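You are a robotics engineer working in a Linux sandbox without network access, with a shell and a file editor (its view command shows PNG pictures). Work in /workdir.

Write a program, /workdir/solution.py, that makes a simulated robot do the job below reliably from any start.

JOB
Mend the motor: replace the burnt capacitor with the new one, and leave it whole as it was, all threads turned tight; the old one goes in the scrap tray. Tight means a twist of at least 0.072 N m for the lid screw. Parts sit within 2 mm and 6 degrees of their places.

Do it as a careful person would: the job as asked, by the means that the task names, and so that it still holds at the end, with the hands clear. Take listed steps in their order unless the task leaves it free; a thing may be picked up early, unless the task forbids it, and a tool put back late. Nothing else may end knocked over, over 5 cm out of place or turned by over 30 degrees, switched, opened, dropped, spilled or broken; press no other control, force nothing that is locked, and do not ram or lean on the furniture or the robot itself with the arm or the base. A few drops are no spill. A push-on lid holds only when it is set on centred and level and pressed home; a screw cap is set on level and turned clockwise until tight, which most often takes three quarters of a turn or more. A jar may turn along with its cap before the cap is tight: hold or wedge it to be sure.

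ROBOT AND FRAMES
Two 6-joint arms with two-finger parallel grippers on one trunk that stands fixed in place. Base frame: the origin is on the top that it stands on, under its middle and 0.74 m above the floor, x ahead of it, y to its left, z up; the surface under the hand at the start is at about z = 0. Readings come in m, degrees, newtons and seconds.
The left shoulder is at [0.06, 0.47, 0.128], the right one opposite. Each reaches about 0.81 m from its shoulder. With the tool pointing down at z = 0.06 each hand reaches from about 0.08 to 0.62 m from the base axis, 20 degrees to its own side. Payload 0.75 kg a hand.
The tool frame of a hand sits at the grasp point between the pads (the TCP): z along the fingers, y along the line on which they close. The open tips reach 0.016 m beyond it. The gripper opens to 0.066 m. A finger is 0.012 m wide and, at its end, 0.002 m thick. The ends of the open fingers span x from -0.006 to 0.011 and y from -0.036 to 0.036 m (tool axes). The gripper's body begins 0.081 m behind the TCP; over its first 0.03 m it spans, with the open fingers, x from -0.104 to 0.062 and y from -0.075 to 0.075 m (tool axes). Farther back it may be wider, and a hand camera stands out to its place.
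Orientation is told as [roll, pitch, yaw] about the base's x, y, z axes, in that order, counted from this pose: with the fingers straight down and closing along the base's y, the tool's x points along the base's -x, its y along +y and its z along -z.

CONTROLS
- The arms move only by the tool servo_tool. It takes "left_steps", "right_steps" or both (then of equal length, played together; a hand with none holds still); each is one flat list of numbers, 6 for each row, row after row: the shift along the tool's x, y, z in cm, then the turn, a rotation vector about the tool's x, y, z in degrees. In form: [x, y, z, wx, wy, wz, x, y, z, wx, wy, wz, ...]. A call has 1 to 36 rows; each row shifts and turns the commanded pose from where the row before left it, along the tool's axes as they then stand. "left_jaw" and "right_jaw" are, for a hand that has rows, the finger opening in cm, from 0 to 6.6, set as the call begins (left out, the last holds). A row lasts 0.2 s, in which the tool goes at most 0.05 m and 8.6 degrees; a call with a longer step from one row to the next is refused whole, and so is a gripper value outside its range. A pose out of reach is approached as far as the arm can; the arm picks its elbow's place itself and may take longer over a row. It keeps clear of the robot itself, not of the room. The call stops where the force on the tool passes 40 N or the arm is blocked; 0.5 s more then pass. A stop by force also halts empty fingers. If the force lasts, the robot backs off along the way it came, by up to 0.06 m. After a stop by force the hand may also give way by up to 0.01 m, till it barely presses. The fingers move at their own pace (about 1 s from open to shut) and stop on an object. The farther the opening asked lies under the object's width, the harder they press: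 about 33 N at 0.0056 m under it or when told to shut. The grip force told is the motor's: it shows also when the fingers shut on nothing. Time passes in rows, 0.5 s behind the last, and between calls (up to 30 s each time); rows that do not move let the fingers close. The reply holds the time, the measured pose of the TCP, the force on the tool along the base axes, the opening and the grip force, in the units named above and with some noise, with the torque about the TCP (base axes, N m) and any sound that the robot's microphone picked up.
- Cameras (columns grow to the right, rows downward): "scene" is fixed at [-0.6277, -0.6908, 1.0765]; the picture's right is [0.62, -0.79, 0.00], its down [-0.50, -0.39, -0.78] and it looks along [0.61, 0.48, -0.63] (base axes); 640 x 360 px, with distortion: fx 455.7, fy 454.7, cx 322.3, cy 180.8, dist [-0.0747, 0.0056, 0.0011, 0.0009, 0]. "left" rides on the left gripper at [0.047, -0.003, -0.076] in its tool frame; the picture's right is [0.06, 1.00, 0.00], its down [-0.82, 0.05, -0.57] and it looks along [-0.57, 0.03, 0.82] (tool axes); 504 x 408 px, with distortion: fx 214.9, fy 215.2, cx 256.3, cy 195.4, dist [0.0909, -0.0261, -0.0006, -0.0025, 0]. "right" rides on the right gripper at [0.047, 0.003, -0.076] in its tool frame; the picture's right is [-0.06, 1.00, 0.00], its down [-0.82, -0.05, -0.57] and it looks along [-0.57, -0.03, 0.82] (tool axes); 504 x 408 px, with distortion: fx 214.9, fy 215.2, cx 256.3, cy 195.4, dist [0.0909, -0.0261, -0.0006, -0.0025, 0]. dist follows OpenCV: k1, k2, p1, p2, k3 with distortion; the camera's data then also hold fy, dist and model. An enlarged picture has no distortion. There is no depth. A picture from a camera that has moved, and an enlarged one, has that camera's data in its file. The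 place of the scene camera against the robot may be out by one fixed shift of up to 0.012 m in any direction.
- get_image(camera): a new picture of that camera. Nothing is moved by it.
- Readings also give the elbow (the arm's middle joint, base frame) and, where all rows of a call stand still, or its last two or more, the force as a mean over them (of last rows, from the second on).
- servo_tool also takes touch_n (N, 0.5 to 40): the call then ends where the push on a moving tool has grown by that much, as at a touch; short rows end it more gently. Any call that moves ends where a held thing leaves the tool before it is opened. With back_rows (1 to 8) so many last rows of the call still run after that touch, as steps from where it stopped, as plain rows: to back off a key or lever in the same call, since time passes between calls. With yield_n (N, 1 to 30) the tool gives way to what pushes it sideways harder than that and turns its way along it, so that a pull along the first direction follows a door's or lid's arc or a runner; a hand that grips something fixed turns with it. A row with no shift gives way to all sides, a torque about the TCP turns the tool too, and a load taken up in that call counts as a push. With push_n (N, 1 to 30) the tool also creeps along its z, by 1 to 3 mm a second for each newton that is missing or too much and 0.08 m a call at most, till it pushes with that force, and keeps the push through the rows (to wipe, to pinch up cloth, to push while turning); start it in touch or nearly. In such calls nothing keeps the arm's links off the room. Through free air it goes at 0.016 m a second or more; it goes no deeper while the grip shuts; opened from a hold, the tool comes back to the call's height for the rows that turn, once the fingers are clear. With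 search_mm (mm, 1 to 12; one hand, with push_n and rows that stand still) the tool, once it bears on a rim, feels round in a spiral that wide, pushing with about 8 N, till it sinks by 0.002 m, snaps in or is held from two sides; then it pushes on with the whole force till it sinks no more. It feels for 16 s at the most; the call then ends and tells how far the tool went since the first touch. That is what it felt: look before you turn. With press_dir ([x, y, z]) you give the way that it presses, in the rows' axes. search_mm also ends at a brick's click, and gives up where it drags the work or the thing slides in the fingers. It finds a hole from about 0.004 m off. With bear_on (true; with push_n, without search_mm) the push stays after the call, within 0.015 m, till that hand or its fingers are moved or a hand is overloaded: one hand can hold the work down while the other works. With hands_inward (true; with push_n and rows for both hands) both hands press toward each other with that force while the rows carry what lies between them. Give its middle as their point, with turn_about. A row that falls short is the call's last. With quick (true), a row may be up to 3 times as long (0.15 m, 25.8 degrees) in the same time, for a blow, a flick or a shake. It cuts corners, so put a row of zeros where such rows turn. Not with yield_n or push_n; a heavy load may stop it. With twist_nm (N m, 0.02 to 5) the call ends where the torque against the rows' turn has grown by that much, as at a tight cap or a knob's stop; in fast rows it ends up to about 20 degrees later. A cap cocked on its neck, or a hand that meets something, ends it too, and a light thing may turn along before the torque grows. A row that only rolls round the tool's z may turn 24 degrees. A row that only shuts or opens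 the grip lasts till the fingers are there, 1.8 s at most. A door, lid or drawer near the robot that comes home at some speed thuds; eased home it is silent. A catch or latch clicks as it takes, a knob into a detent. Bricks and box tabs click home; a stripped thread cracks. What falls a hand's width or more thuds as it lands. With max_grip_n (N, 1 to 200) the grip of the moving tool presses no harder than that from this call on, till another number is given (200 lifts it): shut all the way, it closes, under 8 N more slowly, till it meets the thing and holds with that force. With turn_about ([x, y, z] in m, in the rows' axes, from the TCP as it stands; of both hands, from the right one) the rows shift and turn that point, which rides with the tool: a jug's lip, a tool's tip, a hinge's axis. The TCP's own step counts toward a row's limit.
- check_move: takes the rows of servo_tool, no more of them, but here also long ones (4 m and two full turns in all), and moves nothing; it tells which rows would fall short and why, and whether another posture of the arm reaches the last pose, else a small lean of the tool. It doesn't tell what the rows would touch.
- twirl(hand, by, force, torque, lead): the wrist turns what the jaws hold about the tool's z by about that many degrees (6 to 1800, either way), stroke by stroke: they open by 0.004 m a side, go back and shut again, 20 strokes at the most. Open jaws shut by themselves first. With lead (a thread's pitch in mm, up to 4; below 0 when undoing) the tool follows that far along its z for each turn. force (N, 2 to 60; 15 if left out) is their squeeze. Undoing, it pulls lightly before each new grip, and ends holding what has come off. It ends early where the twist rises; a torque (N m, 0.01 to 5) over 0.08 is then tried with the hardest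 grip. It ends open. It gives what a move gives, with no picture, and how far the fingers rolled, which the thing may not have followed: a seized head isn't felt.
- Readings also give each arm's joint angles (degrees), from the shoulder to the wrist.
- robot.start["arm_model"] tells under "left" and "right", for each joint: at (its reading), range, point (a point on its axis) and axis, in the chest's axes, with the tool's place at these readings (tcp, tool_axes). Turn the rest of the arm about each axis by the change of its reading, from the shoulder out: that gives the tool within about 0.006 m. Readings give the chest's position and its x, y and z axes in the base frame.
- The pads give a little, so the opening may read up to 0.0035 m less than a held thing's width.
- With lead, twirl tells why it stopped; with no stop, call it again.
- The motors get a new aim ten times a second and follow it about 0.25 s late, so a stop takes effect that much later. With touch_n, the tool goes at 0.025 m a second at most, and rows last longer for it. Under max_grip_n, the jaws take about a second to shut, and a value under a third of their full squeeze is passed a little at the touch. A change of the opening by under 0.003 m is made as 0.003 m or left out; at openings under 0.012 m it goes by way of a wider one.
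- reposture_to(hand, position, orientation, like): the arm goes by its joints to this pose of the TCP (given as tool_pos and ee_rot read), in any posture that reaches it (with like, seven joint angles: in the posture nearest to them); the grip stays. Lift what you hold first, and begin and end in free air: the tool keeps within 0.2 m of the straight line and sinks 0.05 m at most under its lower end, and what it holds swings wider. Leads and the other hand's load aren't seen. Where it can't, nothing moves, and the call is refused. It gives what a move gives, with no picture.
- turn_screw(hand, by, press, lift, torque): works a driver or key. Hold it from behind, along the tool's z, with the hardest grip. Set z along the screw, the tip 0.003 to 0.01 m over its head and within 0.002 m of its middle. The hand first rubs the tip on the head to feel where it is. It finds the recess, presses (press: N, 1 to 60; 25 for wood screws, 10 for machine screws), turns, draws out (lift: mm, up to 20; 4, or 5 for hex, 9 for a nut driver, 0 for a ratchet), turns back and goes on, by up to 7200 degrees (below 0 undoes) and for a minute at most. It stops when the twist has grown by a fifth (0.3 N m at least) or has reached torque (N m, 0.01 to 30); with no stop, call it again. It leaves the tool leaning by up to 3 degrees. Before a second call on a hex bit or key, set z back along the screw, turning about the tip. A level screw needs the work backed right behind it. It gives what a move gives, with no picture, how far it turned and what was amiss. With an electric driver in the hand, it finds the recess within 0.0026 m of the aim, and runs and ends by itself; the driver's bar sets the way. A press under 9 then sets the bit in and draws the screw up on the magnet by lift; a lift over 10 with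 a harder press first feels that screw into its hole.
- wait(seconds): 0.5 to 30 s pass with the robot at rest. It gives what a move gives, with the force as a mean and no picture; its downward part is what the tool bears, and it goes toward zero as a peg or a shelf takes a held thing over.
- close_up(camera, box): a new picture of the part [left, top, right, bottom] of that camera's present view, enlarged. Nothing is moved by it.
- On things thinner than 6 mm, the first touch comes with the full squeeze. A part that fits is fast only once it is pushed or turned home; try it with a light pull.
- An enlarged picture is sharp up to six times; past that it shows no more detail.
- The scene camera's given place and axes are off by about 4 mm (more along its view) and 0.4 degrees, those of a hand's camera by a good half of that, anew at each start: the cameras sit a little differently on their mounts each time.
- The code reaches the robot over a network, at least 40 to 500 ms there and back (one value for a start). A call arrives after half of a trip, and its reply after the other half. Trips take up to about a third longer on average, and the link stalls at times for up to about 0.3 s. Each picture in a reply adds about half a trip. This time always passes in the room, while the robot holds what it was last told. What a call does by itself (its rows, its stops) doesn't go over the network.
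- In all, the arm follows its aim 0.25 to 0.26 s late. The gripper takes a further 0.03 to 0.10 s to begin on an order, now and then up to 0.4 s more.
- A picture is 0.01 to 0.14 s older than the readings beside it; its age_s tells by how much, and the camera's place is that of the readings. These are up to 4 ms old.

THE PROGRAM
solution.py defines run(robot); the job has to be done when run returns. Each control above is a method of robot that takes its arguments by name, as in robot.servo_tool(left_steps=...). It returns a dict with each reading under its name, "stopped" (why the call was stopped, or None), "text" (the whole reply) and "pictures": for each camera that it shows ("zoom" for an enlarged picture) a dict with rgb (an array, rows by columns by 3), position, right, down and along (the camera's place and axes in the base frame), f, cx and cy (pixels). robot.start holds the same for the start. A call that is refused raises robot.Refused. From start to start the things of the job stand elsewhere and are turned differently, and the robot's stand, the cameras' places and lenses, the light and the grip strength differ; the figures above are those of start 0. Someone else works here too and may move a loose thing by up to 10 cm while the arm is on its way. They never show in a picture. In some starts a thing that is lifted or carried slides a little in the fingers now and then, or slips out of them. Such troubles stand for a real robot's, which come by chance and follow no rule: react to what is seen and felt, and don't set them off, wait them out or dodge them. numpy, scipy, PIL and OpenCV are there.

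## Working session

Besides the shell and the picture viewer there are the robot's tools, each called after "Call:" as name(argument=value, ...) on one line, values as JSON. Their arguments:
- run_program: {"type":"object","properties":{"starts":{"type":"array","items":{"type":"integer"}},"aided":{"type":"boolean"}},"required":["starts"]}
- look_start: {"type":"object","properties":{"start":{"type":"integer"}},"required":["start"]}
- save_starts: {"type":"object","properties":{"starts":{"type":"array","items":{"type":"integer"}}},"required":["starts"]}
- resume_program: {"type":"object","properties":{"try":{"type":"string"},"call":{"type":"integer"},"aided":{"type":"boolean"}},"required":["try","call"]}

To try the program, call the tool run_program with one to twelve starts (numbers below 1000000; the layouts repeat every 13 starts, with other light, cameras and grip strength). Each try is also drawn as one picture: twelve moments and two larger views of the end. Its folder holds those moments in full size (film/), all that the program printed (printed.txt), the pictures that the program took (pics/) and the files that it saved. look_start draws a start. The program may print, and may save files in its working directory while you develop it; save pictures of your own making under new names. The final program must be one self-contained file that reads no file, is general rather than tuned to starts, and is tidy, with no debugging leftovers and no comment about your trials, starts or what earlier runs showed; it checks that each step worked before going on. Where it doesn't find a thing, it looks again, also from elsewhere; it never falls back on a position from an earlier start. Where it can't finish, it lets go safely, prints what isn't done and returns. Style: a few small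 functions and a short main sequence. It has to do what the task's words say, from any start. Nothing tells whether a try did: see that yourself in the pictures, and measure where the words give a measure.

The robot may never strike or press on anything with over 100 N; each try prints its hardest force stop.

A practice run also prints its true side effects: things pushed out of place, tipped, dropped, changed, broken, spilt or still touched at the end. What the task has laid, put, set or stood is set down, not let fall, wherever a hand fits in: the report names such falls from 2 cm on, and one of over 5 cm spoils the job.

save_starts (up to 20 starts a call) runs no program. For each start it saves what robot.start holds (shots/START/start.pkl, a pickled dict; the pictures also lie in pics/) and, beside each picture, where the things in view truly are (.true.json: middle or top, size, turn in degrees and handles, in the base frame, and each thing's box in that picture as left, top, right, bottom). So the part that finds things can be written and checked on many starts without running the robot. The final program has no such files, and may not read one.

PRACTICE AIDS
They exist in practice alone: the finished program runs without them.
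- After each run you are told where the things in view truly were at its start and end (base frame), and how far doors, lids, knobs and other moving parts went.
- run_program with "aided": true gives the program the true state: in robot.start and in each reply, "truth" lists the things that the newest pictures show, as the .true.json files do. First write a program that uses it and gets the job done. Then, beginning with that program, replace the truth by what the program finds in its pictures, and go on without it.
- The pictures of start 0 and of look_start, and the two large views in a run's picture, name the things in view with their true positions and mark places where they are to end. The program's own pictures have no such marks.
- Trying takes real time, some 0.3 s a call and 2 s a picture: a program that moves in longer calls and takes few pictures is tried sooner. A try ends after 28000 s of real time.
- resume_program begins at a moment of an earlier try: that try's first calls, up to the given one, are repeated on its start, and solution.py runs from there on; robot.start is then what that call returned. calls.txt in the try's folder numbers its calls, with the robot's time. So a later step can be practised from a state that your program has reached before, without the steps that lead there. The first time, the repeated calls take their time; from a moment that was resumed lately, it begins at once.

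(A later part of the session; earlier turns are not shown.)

```bash
cd /workdir && ls && cat mk.sh && cat src/a.py src/b.py
```

```text
ba.py
ba2.py
ba3.py
dev
mk.sh
pics
plot.py
runs
shots
solution.py
src
start0
t.py
tile.py
v
#!/bin/sh
cd /workdir; cat src/a.py src/b.py src/c.py src/d.py $1 dev/wrap.py > solution.py; python3 -c "import solution"
"""Replace the burnt capacitor of a motor with the left hand and its camera.

Lengths are in mm and angles in degrees. A pose is a 4 x 4 matrix. Every thing has a
frame with z up and y along its long side; the motor's y points to its fan cover.
"""
from collections import namedtuple

import cv2
import numpy as np
from numpy.linalg import inv, norm, solve
from scipy.spatial.transform import Rotation

# A box with rounded edges. `stands_out` names the colour channel in which it is bright.
Box = namedtuple("Box", "middle size edge corner stands_out")

# Shapes of the loose things, about the middle of their top face.
LID = Box((0, 0, -20), (56, 112, 40), 0.3, 5, "pale")
CAPACITOR = Box((0, 0, -13), (20, 38, 26), 2, 2.5, "warm")
TRAY = Box((0, 0, 0), (100, 130, 1), 0, 12, "red")

# Shapes and places in the motor's frame, whose origin is on the table under the lid.
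PLATE = Box((0, 0, 3), (150, 190, 6), 0.3, 5, "pale")
FITTED_LID = LID._replace(middle=(0, 0, 142))
SOCKET = Box((0, 14, 127), (16, 34, 6), 0, 1, "pale")
TERMINALS = Box((0, -26, 125), (34, 20, 6), 0.3, 1.5, "pale")
LID_TOP = 162
SCREWS_Y = (46, -46)
CAPACITOR_SEAT = (0, 14, 156)
RACK_TOP = 50
TIGHT = 0.072  # N m

FINGER_TIPS = 16  # beyond the grasp point
WIDE_OPEN = 66


class Unfinished(Exception):
    """A step did not work, so the job cannot go on."""


# ---------------------------------------------------------------- geometry

def pose(x=0, y=0, z=0, rx=0, ry=0, rz=0):
    """The pose with this position and this rotation vector."""
    matrix = np.eye(4)
    matrix[:3, :3] = cv2.Rodrigues(np.radians([rx, ry, rz]))[0]
    matrix[:3, 3] = x, y, z
    return matrix


def twist(matrix):
    """Position and rotation vector of a pose: the inverse of pose()."""
    return np.r_[matrix[:3, 3], Rotation.from_matrix(matrix[:3, :3]).as_rotvec(degrees=True)]


def rigid(axes, position):
    """The pose with these (rounded) axes at a position that is given in metres."""
    u, _, v = np.linalg.svd(np.transpose(axes))
    matrix = pose(*1000 * np.array(position))
    matrix[:3, :3] = u @ v
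    return matrix


def apply(matrix, points):
    return points @ matrix[:3, :3].T + matrix[:3, 3]


def heading(matrix):
    """The turn of a thing about the vertical."""
    return np.degrees(np.arctan2(-matrix[0, 1], matrix[1, 1]))


def grip(x, y, z, turn=0, tilt=0):
    """A tool pose: fingers down, closing along x, the camera on the +y side."""
    down = rigid([(0, 1, 0), (1, 0, 0), (0, 0, -1)], (0, 0, 0))
    return pose(x, y, z, rz=turn) @ pose(rx=tilt) @ down


def raised(matrix, height):
    return pose(z=height) @ matrix


class Chain:
    """The kinematics of the left arm."""

    JOINTS = [0, 1, 3, 4, 5, 6]

    def __init__(self, start):
        model = start["arm_model"]["left"]
        chest = rigid(start["chest axes"], start["chest position"])
        axes = np.array(model["axis"])[self.JOINTS] @ chest[:3, :3].T
        self.axes = axes / norm(axes, axis=1, keepdims=True)
        self.points = apply(chest, 1000 * np.array(model["point"])[self.JOINTS])
        self.home = np.array(model["at"])[self.JOINTS]
        self.home_tool = chest @ rigid(model["tool_axes"], model["tcp"])

    def forward(self, joints):
        matrix = np.eye(4)
        for axis, point, angle in zip(self.axes, self.points, joints - self.home):
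            matrix = matrix @ pose(*point, *axis * angle) @ pose(*-point)
        return matrix @ self.home_tool

    def inverse(self, tool, joints):
        """The joint angles near the given ones that bring the tool to a pose."""
        for _ in range(30):
            back = inv(self.forward(joints))
            miss = twist(back @ tool)
            if abs(miss).max() < 1e-3:
                break
            jacobian = np.transpose([twist(back @ self.forward(joints + d)) for d in 0.01 * np.eye(6)]) / 0.01
            step = solve(jacobian.T @ jacobian + 1e-4 * np.eye(6), jacobian.T @ miss)
            joints = joints + step * min(1, 15 / abs(step).max())
        return joints


def read_tool(reply):
    matrix = pose(*1000 * np.array(reply["left_tool_pos"]))
    matrix[:3, :3] = Rotation.from_euler("xyz", reply["left_ee_rot"], degrees=True).as_matrix() * [-1, 1, -1]
    return matrix


def read_camera(picture):
    return rigid([picture["right"], picture["down"], picture["along"]], picture["position"])


# ---------------------------------------------------------------- pictures

class Picture:
    """A picture of the hand camera, with one colour channel for each kind of thing."""

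    def __init__(self, data):
        self.data = data
        red, green, blue = cv2.split(cv2.GaussianBlur(np.float32(data["rgb"]), (0, 0), 0.7))
        self.channels = {
            "pale": np.sqrt(red) / 10,
            "warm": (np.minimum(red, 2 * green) - blue) / (red + blue + 40),
            "red": (red - np.maximum(green, blue)) / (red + green + 40),
            "green": (green - red) / (red + green + 40),
        }

    def pixels(self, points):
        """Where points, given in the camera's frame, show. Those out of view land far outside."""
        k1, k2, p1, p2, k3 = self.data["dist"]
        x, y = np.moveaxis(points[..., :2] / np.maximum(points[..., 2:], 1), -1, 0)
        r = np.minimum(x * x + y * y, 2.5)
        scale = 1 + r * (k1 + r * (k2 + r * k3))
        u = x * scale + 2 * p1 * x * y + p2 * (r + 2 * x * x)
        v = y * scale + 2 * p2 * x * y + p1 * (r + 2 * y * y)
        return np.stack([self.data["cx"] + self.data["f"] * u, self.data["cy"] + self.data["fy"] * v], -1)

    def sample(self, channel, pixels):
        """The channel at a grid of pixels; NaN outside the picture."""
        pixels = np.float32(np.clip(pixels, -9, 9999))
        return cv2.remap(self.channels[channel], pixels, None, cv2.INTER_LINEAR, borderValue=np.nan)


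def silhouette(box, eye):
    """Points on the outline of a box as seen from `eye`, with directions along and out of it."""
    half, middle = np.array(box.size) / 2, np.array(box.middle)
    spacing = max(norm(middle - eye) / 80, 1)
    points, along, outward = [], [], []
    for a, b, c in ((0, 1, 2), (1, 0, 2), (2, 0, 1)):
        radius, cut = (box.corner, box.edge + 1) if a == 2 else (box.edge, box.corner + 1)
        for sign_b, sign_c in ((1, 1), (1, -1), (-1, 1), (-1, -1)):
            axis, side_b, side_c = np.eye(3)[[a, b, c]] * [[1], [sign_b], [sign_c]]
            core = middle + side_b * (half[b] - radius) + side_c * (half[c] - radius)
            if ((eye - core) @ side_b > radius) == ((eye - core) @ side_c > radius):
                continue
            out = np.cross(axis, eye - core)
            out *= np.sign(out @ (side_b + side_c)) / norm(out)
            for s in np.arange(cut - half[a], half[a] - cut, spacing):
                points.append(core + radius * out + s * axis)
                along.append(axis)
                outward.append(out)
    return np.reshape([points, along, outward], (3, -1, 3))


def edge_gaps(picture, channel, pixels, normals, reach):
    """How far out along each normal the channel falls off, and whether it clearly does."""
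    steps = np.arange(-reach - 1.5, reach + 1.6, 0.5)
    line = pixels[:, None] + steps[:, None] * normals[:, None]
    left, right = (picture.sample(channel, line + s * normals[:, None, ::-1] * [1, -1]) for s in (-1, 1))
    level = (left + right) / 2
    fall = np.nan_to_num(level[:, :-4] - level[:, 4:] - abs(left - right)[:, 2:-2])
    steps = steps[2:-2]
    before, peak, after = fall[:, :-2], fall[:, 1:-1], fall[:, 2:]
    merit = np.sqrt(np.maximum(peak, 0)) * (peak >= np.maximum(before, after)) * np.exp(-(steps[1:-1] / reach) ** 2)
    best = np.arange(len(pixels)), merit.argmax(1)
    shift = (before - after)[best] / np.minimum((before - 2 * peak + after)[best], -1e-6) / 4
    return steps[1:-1][best[1]] + shift, (merit[best] > 0) & (peak[best] > 0.04)


def fit(picture, boxes, view, mean, covariance, reach):
    """Fit the outlines of boxes to a picture. view(x) is their frame in the camera's.

    Returns the best x, its covariance and, for each box, the share of its outline found.
    """
    x, prior = mean.copy(), inv(covariance)
    for reach in np.geomspace(reach, 2, 5):
        views = [view(x + d) for d in np.vstack([np.zeros(len(x)), 0.01 * np.eye(len(x))])]
        gaps, found, slopes = [], [], []
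        for box in boxes:
            points, along, outward = silhouette(box, inv(views[0])[:3, 3])
            if not len(points):
                return mean, covariance, np.zeros(len(boxes))
            pixels = np.array([picture.pixels(apply(v, points)) for v in views])
            along, outward = (picture.pixels(apply(views[0], points + 0.1 * d)) - pixels[0] for d in (along, outward))
            normals = along[:, ::-1] * [1, -1] / (norm(along, axis=1, keepdims=True) + 1e-9)
            normals *= np.sign((normals * outward).sum(1, keepdims=True))
            gap, clear = edge_gaps(picture, box.stands_out, pixels[0], normals, reach)
            gaps.append(gap)
            found.append(clear)
            slopes.append(((pixels[1:] - pixels[0]) * normals).sum(2).T / 0.01)
        gap, clear, slope = map(np.concatenate, (gaps, found, slopes))
        step = np.zeros(len(x))
        for scale in np.geomspace(reach, reach / 2.5, 6):
            weight = 0.4 * clear / (1 + ((gap - slope @ step) / scale) ** 2) ** 2
            information = prior + slope.T @ (weight[:, None] * slope)
            step = solve(information, slope.T @ (weight * gap) + prior @ (mean - x))
        x += step
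    shares = [np.mean(c & (abs(g - s @ step) < 1)) for g, c, s in zip(gaps, found, slopes)]
    return x, inv(information), np.array(shares)


def candidates(picture, camera, box, near, radius):
    """The likeliest poses of the top face of a box, in the level plane around a point."""
    cell = min(box.size[0] / 14, 2)
    width, length = (int(round(s / cell / 2)) for s in box.size[:2])
    n = int(radius / cell) + length + 4
    grid = np.dstack([*np.meshgrid(*[cell * np.arange(-n, n + 1)] * 2), np.zeros((2 * n + 1,) * 2)])
    peaks, best = [], []
    for turn in np.arange(-90, 90, 5):
        plane = pose(*near, rz=turn)
        level = picture.sample(box.stands_out, picture.pixels(apply(inv(camera) @ plane, grid)))
        score = 1.0 * (norm(grid, axis=2) <= radius)
        for axis, across, along in ((1, width, length), (0, length, width)):
            rise = np.nan_to_num(np.roll(level, -1, axis) - np.roll(level, 1, axis))
            for sign in (1, -1):
                side = cv2.dilate(np.clip(-sign * rise / 0.2, 0, 1), np.ones((3, 3)))
                side = cv2.blur(side, (1, 2 * along - 3) if axis else (2 * along - 3, 1))
                score = score * (np.roll(side, -sign * across, axis) + 0.1) / 1.1
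        score = cv2.GaussianBlur(score, (0, 0), 1)
        top = (score > 0.01) & (score == cv2.dilate(score, np.ones((15, 15))))
        peaks += [(s, plane @ pose(*point)) for s, point in zip(score[top], grid[top])]
    for _, place in sorted(peaks, key=lambda peak: -peak[0]):
        if len(best) < 10 and all(norm(twist(inv(other) @ place)) > 12 for other in best):
            best.append(place)
    return best


def locate(picture, camera, box, guess, spread, reach):
    """Refine the pose of a loose thing. Returns it and the share of its outline found."""
    x, _, shares = fit(picture, [box], lambda x: inv(camera) @ guess @ pose(*x),
                       np.zeros(6), np.diag(np.square(spread, dtype=float)), reach)
    return guess @ pose(*x), shares[0]


def spot(picture, camera, box, near, radius, slack=1):
    """Search around a point for an upright thing. Returns its pose and the share of its outline found."""
    spread = (5, 5, 3 * slack, 0.7 * slack, 0.7 * slack, 5)
    fits = [locate(picture, camera, box, guess, spread, 6) for guess in candidates(picture, camera, box, near, radius)]
    return max(fits, key=lambda found: found[1], default=(pose(*near), 0))


class Estimate:
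    """What the pictures have shown so far of the arm's errors and of the motor's place.

    The state holds the joints' zero errors, their present backlash, the error of the
    camera's mount, and x, y and turn of the motor.
    """

    BACKLASH = np.array([0.15, 0.1, 0.1, 0.15, 0.12, 0.2])

    def __init__(self, chain, start):
        self.chain = chain
        self.nominal_mount = inv(read_tool(start)) @ read_camera(start["pictures"]["left"])
        self.joints = chain.home
        self.state = np.zeros(21)
        self.covariance = np.diag(np.r_[0.7, 1, 1, 2, 2, 2, self.BACKLASH, 2, 2, 3, [0.25] * 3, 50, 50, 10] ** 2)

    def offsets(self, state=None):
        state = self.state if state is None else state
        return state[:6] + state[6:12]

    def mount(self, state=None):
        return self.nominal_mount @ pose(*(self.state if state is None else state)[12:18])

    def camera(self, state=None):
        return self.chain.forward(self.joints + self.offsets(state)) @ self.mount(state)

    def motor(self, state=None):
        x, y, turn = (self.state if state is None else state)[18:]
        return pose(x, y, rz=turn)

    def moved_to(self, picture, joints):
        """Take over the posture of a new picture; joints that have moved have new backlash."""
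        joints = self.chain.inverse(read_camera(picture.data) @ inv(self.nominal_mount), joints)
        keep = np.ones(21)
        keep[6:12] = 0.9 * np.exp(-abs(joints - self.joints) / 0.5)
        self.joints = joints
        self.state = self.state * keep
        self.covariance = self.covariance * np.outer(keep, keep)
        self.covariance[6:12, 6:12] += np.diag((1 - keep[6:12] ** 2) * self.BACKLASH ** 2)

    def guess_motor(self, lid):
        """Start the motor's place anew from a rough pose of its lid."""
        self.state[18:] = *lid[:2, 3], heading(lid)
        self.covariance[18:] = self.covariance[:, 18:] = 0
        self.covariance[18:, 18:] = np.diag([50.0, 50, 10]) ** 2

    def update(self, picture, boxes, reach, need):
        """Learn from a picture of these parts of the motor, if enough of their outline shows."""
        state, covariance, shares = fit(picture, boxes, lambda x: inv(self.camera(x)) @ self.motor(x),
                                        self.state, self.covariance, reach)
        seen = np.all(shares >= need)
        if seen:
            self.state, self.covariance = state, covariance
        return seen

    def touched(self, joints, height):
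        """Learn from a touch that has shown the true height of the tool."""
        def level(state):
            return self.chain.forward(joints + self.offsets(state))[2, 3]
        slope = np.array([level(self.state + d) - level(self.state) for d in 0.01 * np.eye(21)]) / 0.01
        gain = self.covariance @ slope / (slope @ self.covariance @ slope + 0.5)
        self.state = self.state + gain * (height - level(self.state))
        self.covariance = self.covariance - np.outer(gain, slope @ self.covariance)
```

```bash
cd /workdir && cat src/c.py src/d.py
```

```text
# ---------------------------------------------------------------- the arm

class Arm:
    """The left arm. Friction leaves each joint PLAY behind its command, which moves allow for."""

    PLAY = np.array([0.08, 0.9, 0.36, 0.15, 0.22, 0.08])
    SHOULDER = np.array([0, 1, 0, 0, 0, 0])

    def __init__(self, robot):
        self.robot, self.reply = robot, robot.start
        self.chain = Chain(robot.start)
        self.estimate = Estimate(self.chain, robot.start)
        self.lead = np.zeros(6)

    def joints(self):
        return self.chain.inverse(read_tool(self.reply), np.array(self.reply["left_joint angles"])[Chain.JOINTS])

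    def tool(self):
        return self.chain.forward(self.joints() + self.estimate.offsets())

    def joints_for(self, tool, near):
        return self.chain.inverse(tool, near + self.estimate.offsets()) - self.estimate.offsets()

    def opening(self):
        return 1000 * self.reply["left_gripper_width"]

    def reports(self, words):
        return words in self.reply["text"]

    def send(self, rows, jaw=None, **options):
        if jaw is not None:
            options["left_jaw"] = jaw / 10
        steps = np.reshape(rows, (-1, 6)) * [0.1, 0.1, 0.1, 1, 1, 1]
        self.reply = self.robot.servo_tool(left_steps=steps.ravel().tolist(), **options)
        if self.reports("commanded pose is now the measured"):
            self.lead = np.zeros(6)
        if self.reports("left the tool"):
            raise Unfinished("a part slipped out of the fingers")

    def command(self, path, **options):
        """Play a path of joint commands as steps from its first entry."""
        tools = [self.chain.forward(joints) for joints in path]
        self.send([twist(inv(a) @ b) for a, b in zip(tools, tools[1:])], **options)

    def jaw(self, opening):
        self.send(np.zeros(6), jaw=opening)

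    def roll_to(self, angle, step=23.9, jaw=None, **options):
        """Set the jaw, then turn the wrist alone to an angle; falling angles turn it clockwise."""
        turn = self.joints()[5] - angle
        count = int(abs(turn) / step) + 1
        pause = 0 if jaw is None else 3 if jaw else 5
        self.send([np.zeros(6)] * pause + [(0, 0, 0, 0, 0, turn / count)] * count, jaw, **options)

    def move(self, target, step=25, **options):
        """Move in a straight line, by at most `step` a row."""
        joints, start = self.joints(), self.tool()
        shift, turn = target[:3, 3] - start[:3, 3], twist(target @ inv(start))[3:]
        count = min(int(max(norm(shift) / step, norm(turn) / 5.5)) + 1, 36)
        path = [joints + self.lead]
        for share in np.arange(1, count + 1) / count:
            waypoint = pose(*start[:3, 3] + share * shift, *share * turn) @ pose(*-start[:3, 3]) @ start
            change = self.joints_for(waypoint, joints) - joints
            self.lead = np.where(abs(change) > 0.04 / count, np.sign(change) * self.PLAY, self.lead)
            joints = joints + change
            path.append(joints + self.lead)
        self.command(path, **options)

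    def rise(self, height, **options):
        tool = self.tool()
        if tool[2, 3] < height:
            self.move(raised(tool, height - tool[2, 3]), **options)

    def travel(self, target, jaw=None):
        """Go to a pose by a way that leads over the motor and clear of it."""
        clear = LID_TOP + 55
        self.rise(clear - 5)
        self.move(raised(target, max(clear - target[2, 3], 0)), jaw=jaw)
        if target[2, 3] < clear:
            self.move(target)

    def above(self, target, height):
        """The pose from which the shoulder alone brings the tool down on a target."""
        joints = self.joints_for(target, self.joints())
        return self.chain.forward(joints + self.estimate.offsets() - self.SHOULDER * height / self.lever(joints))

    def lever(self, joints):
        """How far the tool sinks for each degree of the shoulder."""
        return self.chain.forward(joints)[2, 3] - self.chain.forward(joints + self.SHOULDER)[2, 3]

    def settle(self, target, tolerance):
        """Correct the tool's place till it is within a tolerance sideways, then slacken the joints."""
        for _ in range(10):
            miss = twist(inv(target) @ self.tool())
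            if norm(miss[:2]) < tolerance and abs(miss[2]) < 3 and norm(miss[3:]) < tolerance + 0.3:
                break
            self.move(target, step=4)
        slack = self.lead * np.where(self.SHOULDER, 1, 0.3)
        self.command([self.joints() + self.lead, self.joints() + slack])
        self.lead = slack

    def sink(self, height):
        """Lower the tool by the shoulder alone. Returns whether it landed on something first."""
        joints, excess, landed = self.joints(), 0, False
        lever = self.lever(joints)
        while self.tool()[2, 3] > height + 0.8 and not landed:
            step = np.clip(0.6 * (self.tool()[2, 3] - height), 1, 5) / lever
            self.command([joints, joints + self.SHOULDER * (step + self.PLAY - self.lead)])
            self.lead[1] = self.PLAY[1]
            excess += step - (self.joints() - joints)[1]
            joints = self.joints()
            landed = excess > 0.9 or self.reply["left_force"][2] > 12
        self.lead[1] = self.PLAY[1] / 4
        self.command([joints + self.SHOULDER * (max(excess, 0) + self.PLAY), joints + self.SHOULDER * self.lead])
        return landed

    def look(self):
        """A picture taken at rest; the estimate takes over its posture."""
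        self.reply = self.robot.wait(seconds=0.5)
        picture = Picture(self.robot.get_image(camera="left")["pictures"]["left"])
        self.estimate.moved_to(picture, self.joints())
        return picture

    def camera(self):
        return self.estimate.camera()

    def at_motor(self, x, y, z, turn=0, tilt=0):
        return self.estimate.motor() @ grip(x, y, z, turn, tilt)


# ---------------------------------------------------------------- finding things

def find_motor(arm):
    """Find the motor, and learn the arm's errors from views of it with the wrist rolled."""
    estimate = arm.estimate
    arm.rise(300, jaw=WIDE_OPEN)
    for x, y in ((160, 150), (200, 0), (160, 280)):
        arm.move(grip(x, y, 320))
        picture = arm.look()
        estimate.guess_motor(spot(picture, arm.camera(), LID, LID_TOP, (x, y - 40), 200)[0])
        if estimate.update(picture, [FITTED_LID], 8, need=0.6):
            arm.move(arm.at_motor(0, 50, 260))
            if estimate.update(arm.look(), [FITTED_LID, PLATE], 12, need=0.6):
                break
    else:
        raise Unfinished("the motor was not found")
    arm.move(arm.at_motor(0, 0, 240))
    for angle in (-15, -105, 75, 155):
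        arm.roll_to(angle)
        estimate.update(arm.look(), [FITTED_LID, PLATE], 8, need=(0.6, 0))
    arm.roll_to(-15)


def find_near(arm, box, near, radius):
    """The pose of an upright thing in the present view, or None."""
    picture = arm.look()
    guess = spot(picture, arm.camera(), box, near[2, 3], near[:2, 3], radius)[0]
    found, share = locate(picture, arm.camera(), box, guess, (5, 5, 3, 0.7, 0.7, 5), 5)
    return found if share > 0.55 else None


def find(arm, box, near, view, jaw=None):
    """Search for a thing around a place, then go to its `view` till it is seen to stay put."""
    for shift in ((0, 0, 0), (0, 40, 80), (70, 0, 60), (0, -60, 60), (0, 100, 100)):
        place = pose(*shift) @ near
        for _ in range(4):
            arm.travel(pose(*place[:3, 3]) @ view, jaw)
            found = find_near(arm, box, pose(*place[:2, 3], near[2, 3]), 130)
            if found is None:
                break
            if norm(found[:3, 3] - place[:3, 3]) < 25:
                return pose(*found[:2, 3], near[2, 3], rz=heading(found))
            place = found
    raise Unfinished("a part was not found")


def held_pose(arm, box, held):
    """Measure the pose of the held thing in the tool's frame anew."""
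    found, share = locate(arm.look(), arm.estimate.mount(), box, held, (1.5, 2.5, 2.5, 1.5, 1, 1.5), 8)
    return found


def free_place(arm):
    """A bare patch of table beside the motor, to park the lid on."""
    arm.travel(arm.at_motor(90, -70, 260))
    picture = arm.look()
    patch = np.dstack([*np.meshgrid(np.arange(-50, 51, 2), np.arange(-75, 76, 2)), np.zeros((76, 51))])
    for x, y in ((145, -90), (145, -50), (200, -70), (145, 0), (220, 0)):
        place = arm.estimate.motor() @ pose(x, y)
        colour = picture.sample("green", picture.pixels(apply(inv(arm.camera()) @ place, patch)))
        if np.mean(abs(colour - np.nanmedian(colour)) > 0.12) < 0.03:
            return raised(place, LID.size[2])
    raise Unfinished("there is no room to put the lid down")


# ---------------------------------------------------------------- handling

def take(arm, box, place, hold):
    """Grip a thing that is near `place` with the tool at `hold` on it. Returns its pose in the tool."""
    arm.travel(arm.above(place @ hold, 35), WIDE_OPEN)
    found, share = locate(arm.look(), arm.camera(), box, place, (3, 3, 1.5, 0.5, 0.5, 2), 8)
    if share < 0.5:
        raise Unfinished("a part is not where it was seen")
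    arm.settle(arm.above(found @ hold, 28), 1)
    arm.sink((found @ hold)[2, 3])
    arm.jaw(0)
    if abs(arm.opening() + 1 - box.size[0]) > 2.5:
        raise Unfinished("the fingers did not get hold of a part")
    return inv(arm.tool()) @ found


def set_down(arm, target):
    """Lower what is held till it rests near the target, and let go."""
    arm.travel(raised(target, 25))
    for _ in range(3):
        arm.move(raised(target, -15), step=3, touch_n=6)
        if arm.tool()[2, 3] < target[2, 3] + 6:
            break
    arm.jaw(min(arm.opening() + 14, WIDE_OPEN))


def attempt(step, arm, *arguments):
    """Do a step; if it fails, start it afresh, three times at most."""
    for tries_left in (2, 1, 0):
        try:
            return step(arm, *arguments)
        except Unfinished as problem:
            if not tries_left:
                raise
            print(f"{step.__name__}: {problem}; trying again")
            arm.jaw(min(arm.opening() + 14, WIDE_OPEN))
            arm.rise(LID_TOP + 55, step=8)
            arm.roll_to(-15)


# ---------------------------------------------------------------- screws

STROKE = 155


def reach_screw(arm, y):
    """Put the open fingers around the head of a screw, their tips on the lid."""
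    arm.travel(arm.at_motor(0, y, LID_TOP + 45), WIDE_OPEN)
    arm.estimate.update(arm.look(), [FITTED_LID, PLATE], 5, need=(0.25, 0))
    arm.jaw(18)
    target = arm.at_motor(0, y, LID_TOP + FINGER_TIPS)
    arm.move(arm.above(target, 12), step=8)
    arm.settle(arm.above(target, 8), 0.7)
    if not arm.sink(target[2, 3] - 9):
        raise Unfinished("the lid was not felt beside a screw")
    arm.estimate.touched(arm.joints(), target[2, 3])


def stroke(arm, start, end, **options):
    """Grip a screw's head with the wrist at `start`, and turn it. Returns whether it resisted."""
    arm.roll_to(start, jaw=17)
    arm.roll_to(end, jaw=0, **options)
    if not 6 < arm.opening() < 10:
        raise Unfinished("the fingers missed a screw")
    return arm.reports("torque grew")


def leave_screw(arm):
    arm.jaw(18)
    arm.rise(LID_TOP + 45, step=8)
    arm.roll_to(-15)


def undo_screw(arm, y):
    reach_screw(arm, y)
    for _ in range(6):
        stroke(arm, -STROKE, STROKE)
    leave_screw(arm)


def tighten_screw(arm, y):
    """Run a screw in fast till it resists, then turn it slowly till it bears the full twist."""
    reach_screw(arm, y)
    for _ in range(9):
        if stroke(arm, STROKE, -STROKE, twist_nm=0.06) and stroke(arm, 0, -30, step=2, twist_nm=1.05 * TIGHT):
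            return leave_screw(arm)
    raise Unfinished("a screw did not get tight")


# ---------------------------------------------------------------- lid and capacitors

LID_HOLD = grip(0, 20, -11)
CAPACITOR_HOLD = grip(0, -2.5, -4, tilt=-12)


def park_lid(arm):
    place = free_place(arm)
    held = take(arm, LID, arm.estimate.motor() @ pose(z=LID_TOP), LID_HOLD)
    height = arm.tool()[2, 3]
    arm.move(raised(arm.tool(), 14), step=2)
    if arm.tool()[2, 3] < height + 7:
        raise Unfinished("the lid does not come off")
    set_down(arm, place @ inv(held))
    return place


def look_into_box(arm):
    arm.travel(arm.at_motor(0, -10, 215))
    picture = arm.look()
    arm.estimate.update(picture, [PLATE, TERMINALS], 5, need=(0.3, 0))
    return locate(picture, arm.camera(), CAPACITOR, arm.estimate.motor() @ pose(*CAPACITOR_SEAT), (1, 1, 4, 2, 2, 1), 5)


def scrap_old_capacitor(arm):
    look_into_box(arm)
    take(arm, CAPACITOR, arm.estimate.motor() @ pose(*CAPACITOR_SEAT), CAPACITOR_HOLD)
    arm.move(raised(arm.tool(), 36), step=2)
    tray = find(arm, TRAY, pose(170, 310, 30), grip(0, 0, 200))
    set_down(arm, grip(*tray[:2, 3], 33))
    arm.rise(120)
    arm.look()


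def push_down(arm, seconds, **options):
    """Press straight down. Returns whether something snapped home."""
    arm.send(np.zeros((5 * seconds, 6)), press_dir=(-arm.tool()[2, :3]).tolist(), **options)
    return arm.reports("snap")


def fit_new_capacitor(arm):
    near = arm.estimate.motor() @ pose(16, -183, RACK_TOP)
    held = take(arm, CAPACITOR, find(arm, CAPACITOR, near, grip(0, 5, 70, tilt=-12), WIDE_OPEN), CAPACITOR_HOLD)
    arm.move(raised(arm.tool(), 25), step=4)
    seat = arm.estimate.motor() @ pose(*CAPACITOR_SEAT)
    arm.travel(raised(seat, 25) @ inv(held))
    held = held_pose(arm, CAPACITOR, held)
    target = raised(seat, 6) @ inv(held)
    arm.settle(arm.above(target, 10), 0.7)
    arm.look()
    arm.sink(target[2, 3] - 6)
    snapped = push_down(arm, 1, push_n=15, search_mm=4) or any(push_down(arm, 2, push_n=n) for n in (18, 22, 26, 30))
    arm.look()
    arm.jaw(34)
    look_into_box(arm)
    if not snapped:
        raise Unfinished("the capacitor did not snap home")


def refit_lid(arm, place):
    held = take(arm, LID, find(arm, LID, place, grip(0, 20, 110), WIDE_OPEN), LID_HOLD)
    seat = arm.estimate.motor() @ pose(z=LID_TOP)
    arm.travel(raised(seat, 30) @ inv(held))
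    held = held_pose(arm, LID, held)
    target = raised(seat, 6.5) @ inv(held)
    arm.settle(arm.above(target, 10), 0.6)
    arm.sink(target[2, 3])
    held = held_pose(arm, LID, held)
    arm.jaw(WIDE_OPEN)
    arm.travel(arm.at_motor(0, 30, 230))
    picture = arm.look()
    arm.estimate.update(picture, [PLATE], 5, need=0.3)
    locate(picture, arm.camera(), LID, arm.estimate.motor() @ pose(z=LID_TOP), (3, 3, 3, 2, 2, 2), 8)


def run(robot):
    arm = Arm(robot)
    try:
        find_motor(arm)
        for y in SCREWS_Y:
            attempt(undo_screw, arm, y)
        place = park_lid(arm)
        scrap_old_capacitor(arm)
        fit_new_capacitor(arm)
        refit_lid(arm, place)
        for y in SCREWS_Y * 2:
            attempt(tighten_screw, arm, y)
    except (Unfinished, robot.Refused) as problem:
        print("Not done:", problem)
        arm.look()
    arm.rise(280)
```

```bash
cd /workdir && cat dev/wrap.py dev/tl.py; ls dev; ls runs 2>/dev/null | tail -5; ls
```

```text
# ======== development harness
import pickle as _pk, traceback as _tb, functools as _ft
np.set_printoptions(precision=2,suppress=True,linewidth=200)
_LOG=[]; _NOTES=[]; _EST=[]
def _slim(r):
    r=dict(r)
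    if 'pictures' in r: r['pictures']={k:{a:b for a,b in p.items() if a!='rgb'} for k,p in r['pictures'].items()}
    return r
def note(*a): _NOTES.append('#%d '%(len(_LOG)-1)+' '.join(str(x) for x in a))
class _Robot:
    def __init__(s,r): s._r=r; s.start=r.start; s.Refused=r.Refused; _LOG.append(('start',{},_slim(r.start)))
    def __getattr__(s,n):
        def f(**k):
            r=getattr(s._r,n)(**k); _LOG.append((n,k,_slim(r)))
            x=' | '.join(x for x in r['text'].split('\n') if not x.startswith(('stops so far','left_','right_','chest','t:','left joints','right joints','taken')))
            if x and n!='get_image': note('   TEXT',x[:260])
            return r
        return f
_ARM=[]
def _state():
    a=_ARM[0]; T=inv(a.estimate.motor())@a.tool()
    return 't%.0f %s %s F%s w%.1f'%(a.reply['t'],T[:3,3].round(1),twist(T@inv(grip(0,0,0)))[3:].round(1),a.reply['left_force'],a.opening())
def _fmt(x):
    if isinstance(x,np.ndarray) and x.shape==(4,4): return str(twist(x).round(1))
    if isinstance(x,tuple): return '('+' '.join(_fmt(y) for y in x)+')'
    if isinstance(x,float): return '%.3f'%x
    return str(x)
def _trace(owner,name,state=True):
    g=globals(); f=g[name] if owner is None else getattr(owner,name)
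    @_ft.wraps(f)
    def w(*a,**k):
        n=len(_LOG); r=f(*a,**k); note(name,'(%d)'%(len(_LOG)-n),'' if r is None else _fmt(r),_state() if state else ''); return r
    if owner is None: g[name]=w
    else: setattr(owner,name,w)
_fit=fit
def fit(picture,boxes,view,mean,covariance,*a,**k):
    r=_fit(picture,boxes,view,mean,covariance,*a,**k)
    _EST.append((len(_LOG)-1,[tuple(b) for b in boxes],view(mean),view(r[0]),r[2]))
    note('  fit',[b.size[0] for b in boxes],r[2].round(2),'moved',twist(inv(view(mean))@view(r[0])).round(1)); return r
_init=Arm.__init__
def _i(s,*a): _init(s,*a); _ARM[:]=[s]
Arm.__init__=_i
for _n in ('settle','sink','jaw'): _trace(Arm,_n)
for _n in ('spot','held_pose','find_near','find','free_place','mean_torque'):
    if _n in globals(): _trace(None,_n,False)
for _n in ('find_motor','take','set_down','push_down','reach_screw','stroke','undo_screw','tighten_screw','park_lid','scrap_old_capacitor','fit_new_capacitor','refit_lid'):
    if _n in globals(): _trace(None,_n)
_run=run
def run(robot):
    try: (dev_run if 'dev_run' in globals() else _run)(_Robot(robot))
    except Exception as e:
        note(_tb.format_exc()); print('EXC',repr(e)[:150])
    finally:
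        e=_ARM[0].estimate if _ARM else None
        if e: note('state',e.state)
        open('notes.txt','w').write('\n'.join(_NOTES)+'\n'); _pk.dump((_LOG,_EST),open('log.pkl','wb'))
import pickle,sys,time,glob,cv2
exec(open('/workdir/src/a.py').read()+open('/workdir/src/b.py').read())
sys.path.insert(0,'/workdir'); from tile import tile
np.set_printoptions(precision=2,suppress=True,linewidth=190)
def load(run): return pickle.load(open(f'/workdir/runs/{run}/log.pkl','rb'))
def truth(r,name): return [([round(1000*c) for c in t['centre']],round(t['yaw']),t['tilt']) for t in r.get('truth',[]) if name in t['name'] and 'centre' in t]
def picture(run,L,i):
    d=dict(L[i][2]['pictures']['left']); d['rgb']=cv2.imread(sorted(glob.glob(f'/workdir/runs/{run}/pics/*_left.png'),key=lambda f:int(f.split('/')[-1].split('_')[0]))[sum(x[0]=='get_image' for x in L[:i+1])])[:,:,::-1].copy(); return Picture(d)
def draw(p,items,s=2,crop=None,label=''):
    im=cv2.resize(p.data['rgb'][:,:,::-1],None,fx=s,fy=s,interpolation=cv2.INTER_CUBIC)
    for box,V,*c in items:
        for u in p.pixels(apply(V,silhouette(Box(*box),inv(V)[:3,3])[0])):
            if abs(u).max()<3000: cv2.circle(im,tuple(np.round(((u+.5)*s-.5)*16).astype(int)),14,c[0] if c else (255,0,255),-1,cv2.LINE_AA,4)
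    im=im if crop is None else im[crop[1]*s:crop[3]*s,crop[0]*s:crop[2]*s].copy()
    cv2.putText(im,label,(4,16),0,0.55,(0,255,255),1); return im
def show(run,i,crop=None,s=2):
    L,E=load(run); it=[(b,e[3]) for e in E if e[0]==i for b in e[1]]
    return draw(picture(run,L,i),it,s,crop,f'{run[-6:]} #{i}')
def calls(run,a,b,name='lid screw',step=1):
    L,E=load(run)
    for i in range(a,b,step):
        n,k,r=L[i]
        if 'left_tool_pos' in r: print(i,n[:5],r['t'],np.round(np.array(r['left_tool_pos'])*1000,1),r['left_joint angles'],r['left_force'],r['left_ft_torque'][2],round(r['left_gripper_width']*1000,1),truth(r,name))
def strokes(run,after=0):
    L,E=load(run); y0=truth(L[0][2],'box lid') ; y0=y0[0][0][1] if y0 else 100
    o=[]; prev=None
    for i,(n,k,r) in enumerate(L):
        if n=='get_image' and o: print('  ',*o); o=[]
        if i>after and n=='servo_tool' and k.get('left_jaw')==0 and len(k['left_steps'])>6:
            p=np.array(r['left_tool_pos'])*1000; s=truth(r,'lid screw'); s=min(s,key=lambda t:abs(t[0][1]-p[1])) if s else ([0,0,0],0,0)
            if not o: o.append('#%d %s:'%(i,'A' if p[1]>y0 else 'B')); z0=L[i-1][2]['left_tool_pos'][2]*1000
            st=r['stopped'] or ''
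            o.append('%s%d%s(%d/%d,%+.1f,w%.1f)'%('s' if abs(k['left_steps'][-1])<5 else 'F',prev-r['left_joint angles'][6],'*' if 'torque' in st else '!' if st else '',s[1],s[0][2],p[2]-z0,r['left_gripper_width']*1000))
        if 'left_joint angles' in r: prev=r['left_joint angles'][6]
    if o: print('  ',*o)
D.npy
e.py
lib0.py
lib1.py
s3.py
tl.py
tv.py
vis.py
wrap.py
xl.npy
xl2.npy
036_start217
036_start218
036_start219
036_start220
036_start221
ba.py
ba2.py
ba3.py
dev
mk.sh
pics
plot.py
runs
shots
solution.py
src
start0
t.py
tile.py
v
```

```bash
cd /workdir && cat dev/e.py; ls runs/036_start212; cat runs/036_start212/notes.txt | cut -c1-200 | tail -60
```

```text
def yaw(arm,y):
    s=[t for t in arm.reply.get('truth',[]) if t['name']=='lid screw']
    return min(s,key=lambda t:abs(t['centre'][1]*1000-(arm.estimate.state[19]+y)))['yaw'] if s else None
def dev_run(robot):
    arm=Arm(robot); find_motor(arm)
    for y in SCREWS_Y:
        reach_screw(arm,y)
        if y<0:
            j=arm.joints(); arm.command([j,j+arm.SHOULDER*0.45])
        arm.roll_to(-100,jaw=17); arm.roll_to(100,jaw=0,pause=5); o=['undone',yaw(arm,y)]
        arm.roll_to(STROKE,jaw=17,pause=3)
        j0=arm.joints()[5]
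        arm.send([np.zeros(6)]*5+[(0,0,0,0,0,23.8)]*13,jaw=0,twist_nm=0.05)
        o+=['stroke %.0f'%(j0-arm.joints()[5]),bool(arm.reply['stopped']),yaw(arm,y),'z%.1f w%.1f'%(arm.tool()[2,3],arm.opening())]
        for nm in (0.06,0.072,0.08,0.09):
            arm.roll_to(0,jaw=17,pause=3); arm.jaw(0); j0=arm.joints()[5]
            arm.send([(0,0,0,0,0,2)]*12,twist_nm=nm)
            o+=['|',nm,'%.0f'%(j0-arm.joints()[5]),'Y' if arm.reply['stopped'] else 'n',yaw(arm,y),'z%.1f'%arm.tool()[2,3]]
        arm.roll_to(0,jaw=17,pause=3); arm.jaw(0); r=[]
        for _ in range(10): arm.send((0,0,0,0,0,3)); r.append(arm.torque())
        o+=['| mean %.3f'%np.mean(r),yaw(arm,y),'w%.1f'%arm.opening(),arm.reply['left_grasp_force']]
        note('RES',*o); leave_screw(arm)
calls.txt
film
film.png
log.pkl
notes.txt
pics
printed.txt
solution.py
#70 stroke (2) False t137 [ -0.2 -45.4 178.8] [ -0.2  -0.2 164.2] F[-0.3, 2.2, -0.6] w7.8
#72 stroke (2) False t146 [ -0.2 -46.5 178.8] [ -0.5   0.2 164.4] F[2.2, -3.2, 6.7] w7.8
#74 stroke (2) False t155 [ -0.3 -45.4 178.7] [ -0.4  -0.  164.8] F[0.0, 4.5, -0.2] w7.8
#76 stroke (2) False t164 [ -0.3 -45.4 178.8] [ -0.2   0.  164.4] F[0.4, 2.9, -0.6] w7.8
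#78 stroke (2) False t173 [ -0.4 -45.7 178.8] [ -0.1  -0.  164.4] F[1.0, 2.3, -1.5] w7.8
#80 stroke (2) False t182 [ -0.6 -46.4 179. ] [ -0.3   0.3 164.1] F[1.5, -3.4, 8.0] w7.8
#81 jaw (1)  t183 [ -0.6 -46.3 178.9] [ -0.2   0.2 164.8] F[-0.3, -1.2, 1.2] w17.8
#83 undo_screw (33)  t188 [ -1.  -46.6 205.4] [ 0.3 -0.  -3.6] F[-1.7, 7.8, -3.2] w17.8
#87 free_place (4) [303.9 -24.7  40.    0.    0.    2.4] 
#91   fit [56] [0.93] moved [-0.1  0.1 -0.6  0.1  0.  -0.1]
#93 settle (2)  t201 [ -0.7  22.6 179.3] [-3.6 -0.6  0.3] F[-1.5, 2.9, -0.8] w65.9
#101 sink (8) False t210 [  0.3  19.9 151.2] [0.4 0.1 0.3] F[0.3, -0.5, 0.7] w65.9
#102 jaw (1)  t212 [  0.1  19.8 151.3] [0.3 0.1 0.3] F[-0.6, -0.3, 0.8] w54.9
#102 take (15) [-19.7  -0.3 -10.2 126.6 127.6   0.2] t212 [  0.1  19.8 151.3] [0.3 0.1 0.3] F[-0.6, -0.3, 0.8] w54.9
#107    TEXT stopped in row 12 (left hand): the force on the tool changed by as much as was asked; the commanded pose now lies on the row's line, as far along as the tool got
#108 jaw (1)  t225 [145.  -66.1  31.4] [1.1 0.5 0.6] F[-2.5, 6.2, -0.5] w65.9
#108 set_down (5)  t225 [145.  -66.1  31.4] [1.1 0.5 0.6] F[-2.5, 6.2, -0.5] w65.9
#108 park_lid (25) [303.9 -24.7  40.    0.    0.    2.4] t225 [145.  -66.1  31.4] [1.1 0.5 0.6] F[-2.5, 6.2, -0.5] w65.9
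#113   fit [150, 34] [0.48 0.73] moved [-0.7 -0.2  0.3 -0.   0.  -0.1]
#113   fit [20] [0.96] moved [-0.1  0.   2.9 -1.5  0.5 -0.2]
#117   fit [20] [0.83] moved [-0.5  0.1  0.8  0.   0.   0.3]
#120 settle (3)  t242 [ -0.4  14.2 180.2] [-15.5  -0.8   0.7] F[-0.1, 3.6, -1.6] w65.9
#130 sink (10) False t253 [ -0.2  10.3 151.2] [-11.5   0.1   0.7] F[-1.1, 3.3, -1.8] w65.9
#131 jaw (1)  t255 [ -0.    9.8 151.4] [-11.6   0.    0.7] F[0.8, -0.2, 3.3] w18.8
#131 take (18) [   3.1   -0.4   -6.2 -120.7 -121.6   12.4] t255 [ -0.    9.8 151.4] [-11.6   0.    0.7] F[0.8, -0.2, 3.3] w18.8
#132    TEXT heard: pop
#136 spot (0) ([129.4 271.   30.    0.    0.   50. ] 0.093) 
#136   fit [100] [0.56] moved [-3.2 -0.9  1.4  0.1  0.1 -6.1]
#136 find_near (2) [128.1 267.9  31.4   0.    0.1  43.9] 
#139 spot (0) ([126.7 266.5  30.    0.    0.   45. ] 0.420) 
#139   fit [100] [0.78] moved [ 0.1 -0.1  0.6  0.   0.1 -1.3]
#139 find_near (2) [126.8 266.6  30.6   0.    0.1  43.7] 
#139 find (7) [126.8 266.6  30.    0.    0.   43.7] 
#142    TEXT stopped in row 11 (left hand): the force on the tool changed by as much as was asked; the commanded pose now lies on the row's line, as far along as the tool got
#143 jaw (1)  t277 [-18.6 208.1  32.4] [-0.1 -0.  -2.4] F[0.1, -0.2, 1.8] w32.8
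#143 set_down (4)  t277 [-18.6 208.1  32.4] [-0.1 -0.  -2.4] F[0.1, -0.2, 1.8] w32.8
#146 scrap_old_capacitor (38)  t280 [-19.  207.4 123.3] [-0.6 -0.2 -2.3] F[-0.2, -0.5, -3.5] w32.8
#151 spot (0) ([ 178.8 -123.2   50.     0.     0.     0. ] 0.598) 
#151   fit [20] [0.86] moved [ 0.2 -1.4  0.1  0.   0.1  2.4]
#151 find_near (2) [ 179.  -124.5   50.1    0.     0.1    2.4] 
#151 find (5) [ 179.  -124.5   50.     0.     0.     2.4] 
#156   fit [20] [0.94] moved [-0.4 -0.3 -0.8  0.   0.  -0.4]
#158 settle (2)  t301 [  16.3 -191.4   72.6] [-14.9  -0.3  -0.5] F[0.2, 0.2, 1.6] w65.8
#166 sink (8) False t310 [  15.5 -186.5   45.7] [-12.2   0.2  -0.4] F[-0.8, 1.3, -0.7] w65.8
#167 jaw (1)  t311 [  15.4 -186.6   45.7] [-12.2   0.2  -0.4] F[0.7, -5.4, 2.5] w18.8
#167 take (16) [   1.1    0.4   -3.8 -120.9 -120.9   13.1] t311 [  15.4 -186.6   45.7] [-12.2   0.2  -0.4] F[0.7, -5.4, 2.5] w18.8
#173   fit [20] [0.88] moved [-0.4  0.6  1.  -0.1 -0.3 -0.7]
#173 held_pose (2) [   1.5   -0.1   -5.  -120.3 -121.8   13.2] 
#177 settle (4)  t327 [ -0.9  12.8 167.2] [-13.6  -0.2   0.6] F[1.2, -2.9, -1.1] w18.8
#184 sink (5) True t334 [ -0.1  11.7 156.2] [-11.9   0.3   0.4] F[0.5, -0.8, -5.0] w18.8
#185    TEXT the left tool went since the first touch: [-0.0005, 0.0004, -0.0023] | stopped in row 5 (left hand): it sank and bears again, or is held from two sides; the commanded pose is now the meas
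#185 push_down (1) False t352 [ -0.7  11.9 153.8] [-13.   -0.8   0.2] F[-0.3, -0.4, 5.0] w18.8
#186 push_down (1) False t355 [ -1.   12.1 153.2] [-14.6  -1.1   0.2] F[-1.0, 8.7, 18.5] w18.8
#187 push_down (1) False t358 [ -0.9  11.4 152.4] [-15.2  -1.3   0.1] F[0.7, 12.1, 24.7] w18.8
#188 push_down (1) False t361 [ -1.   10.9 151. ] [-15.9  -1.4   0. ] F[-0.4, 12.0, 28.2] w18.8
#189 push_down (1) False t364 [ -0.8   9.9 149.6] [-16.5  -1.5   0. ] F[0.3, 14.6, 31.3] w18.8
#192 jaw (1)  t367 [  1.7   9.9 139.9] [-15.5  -1.7  -0.1] F[5.3, 6.1, 19.1] w33.0
#197   fit [150, 34] [0.44 0.7 ] moved [-0.7  0.4  0.1  0.   0.  -0.1]
#197   fit [20] [0.74] moved [ 0.8 -0.2  1.9  0.2  1.   0.1]
#200 state [ -0.11   0.17   0.47  -6.72  -0.23   1.23  -0.04   0.02  -0.01  -0.01  -0.04   0.     1.42   0.99  -2.93   0.13   0.21   0.1  155.18  58.91   2.29]
```

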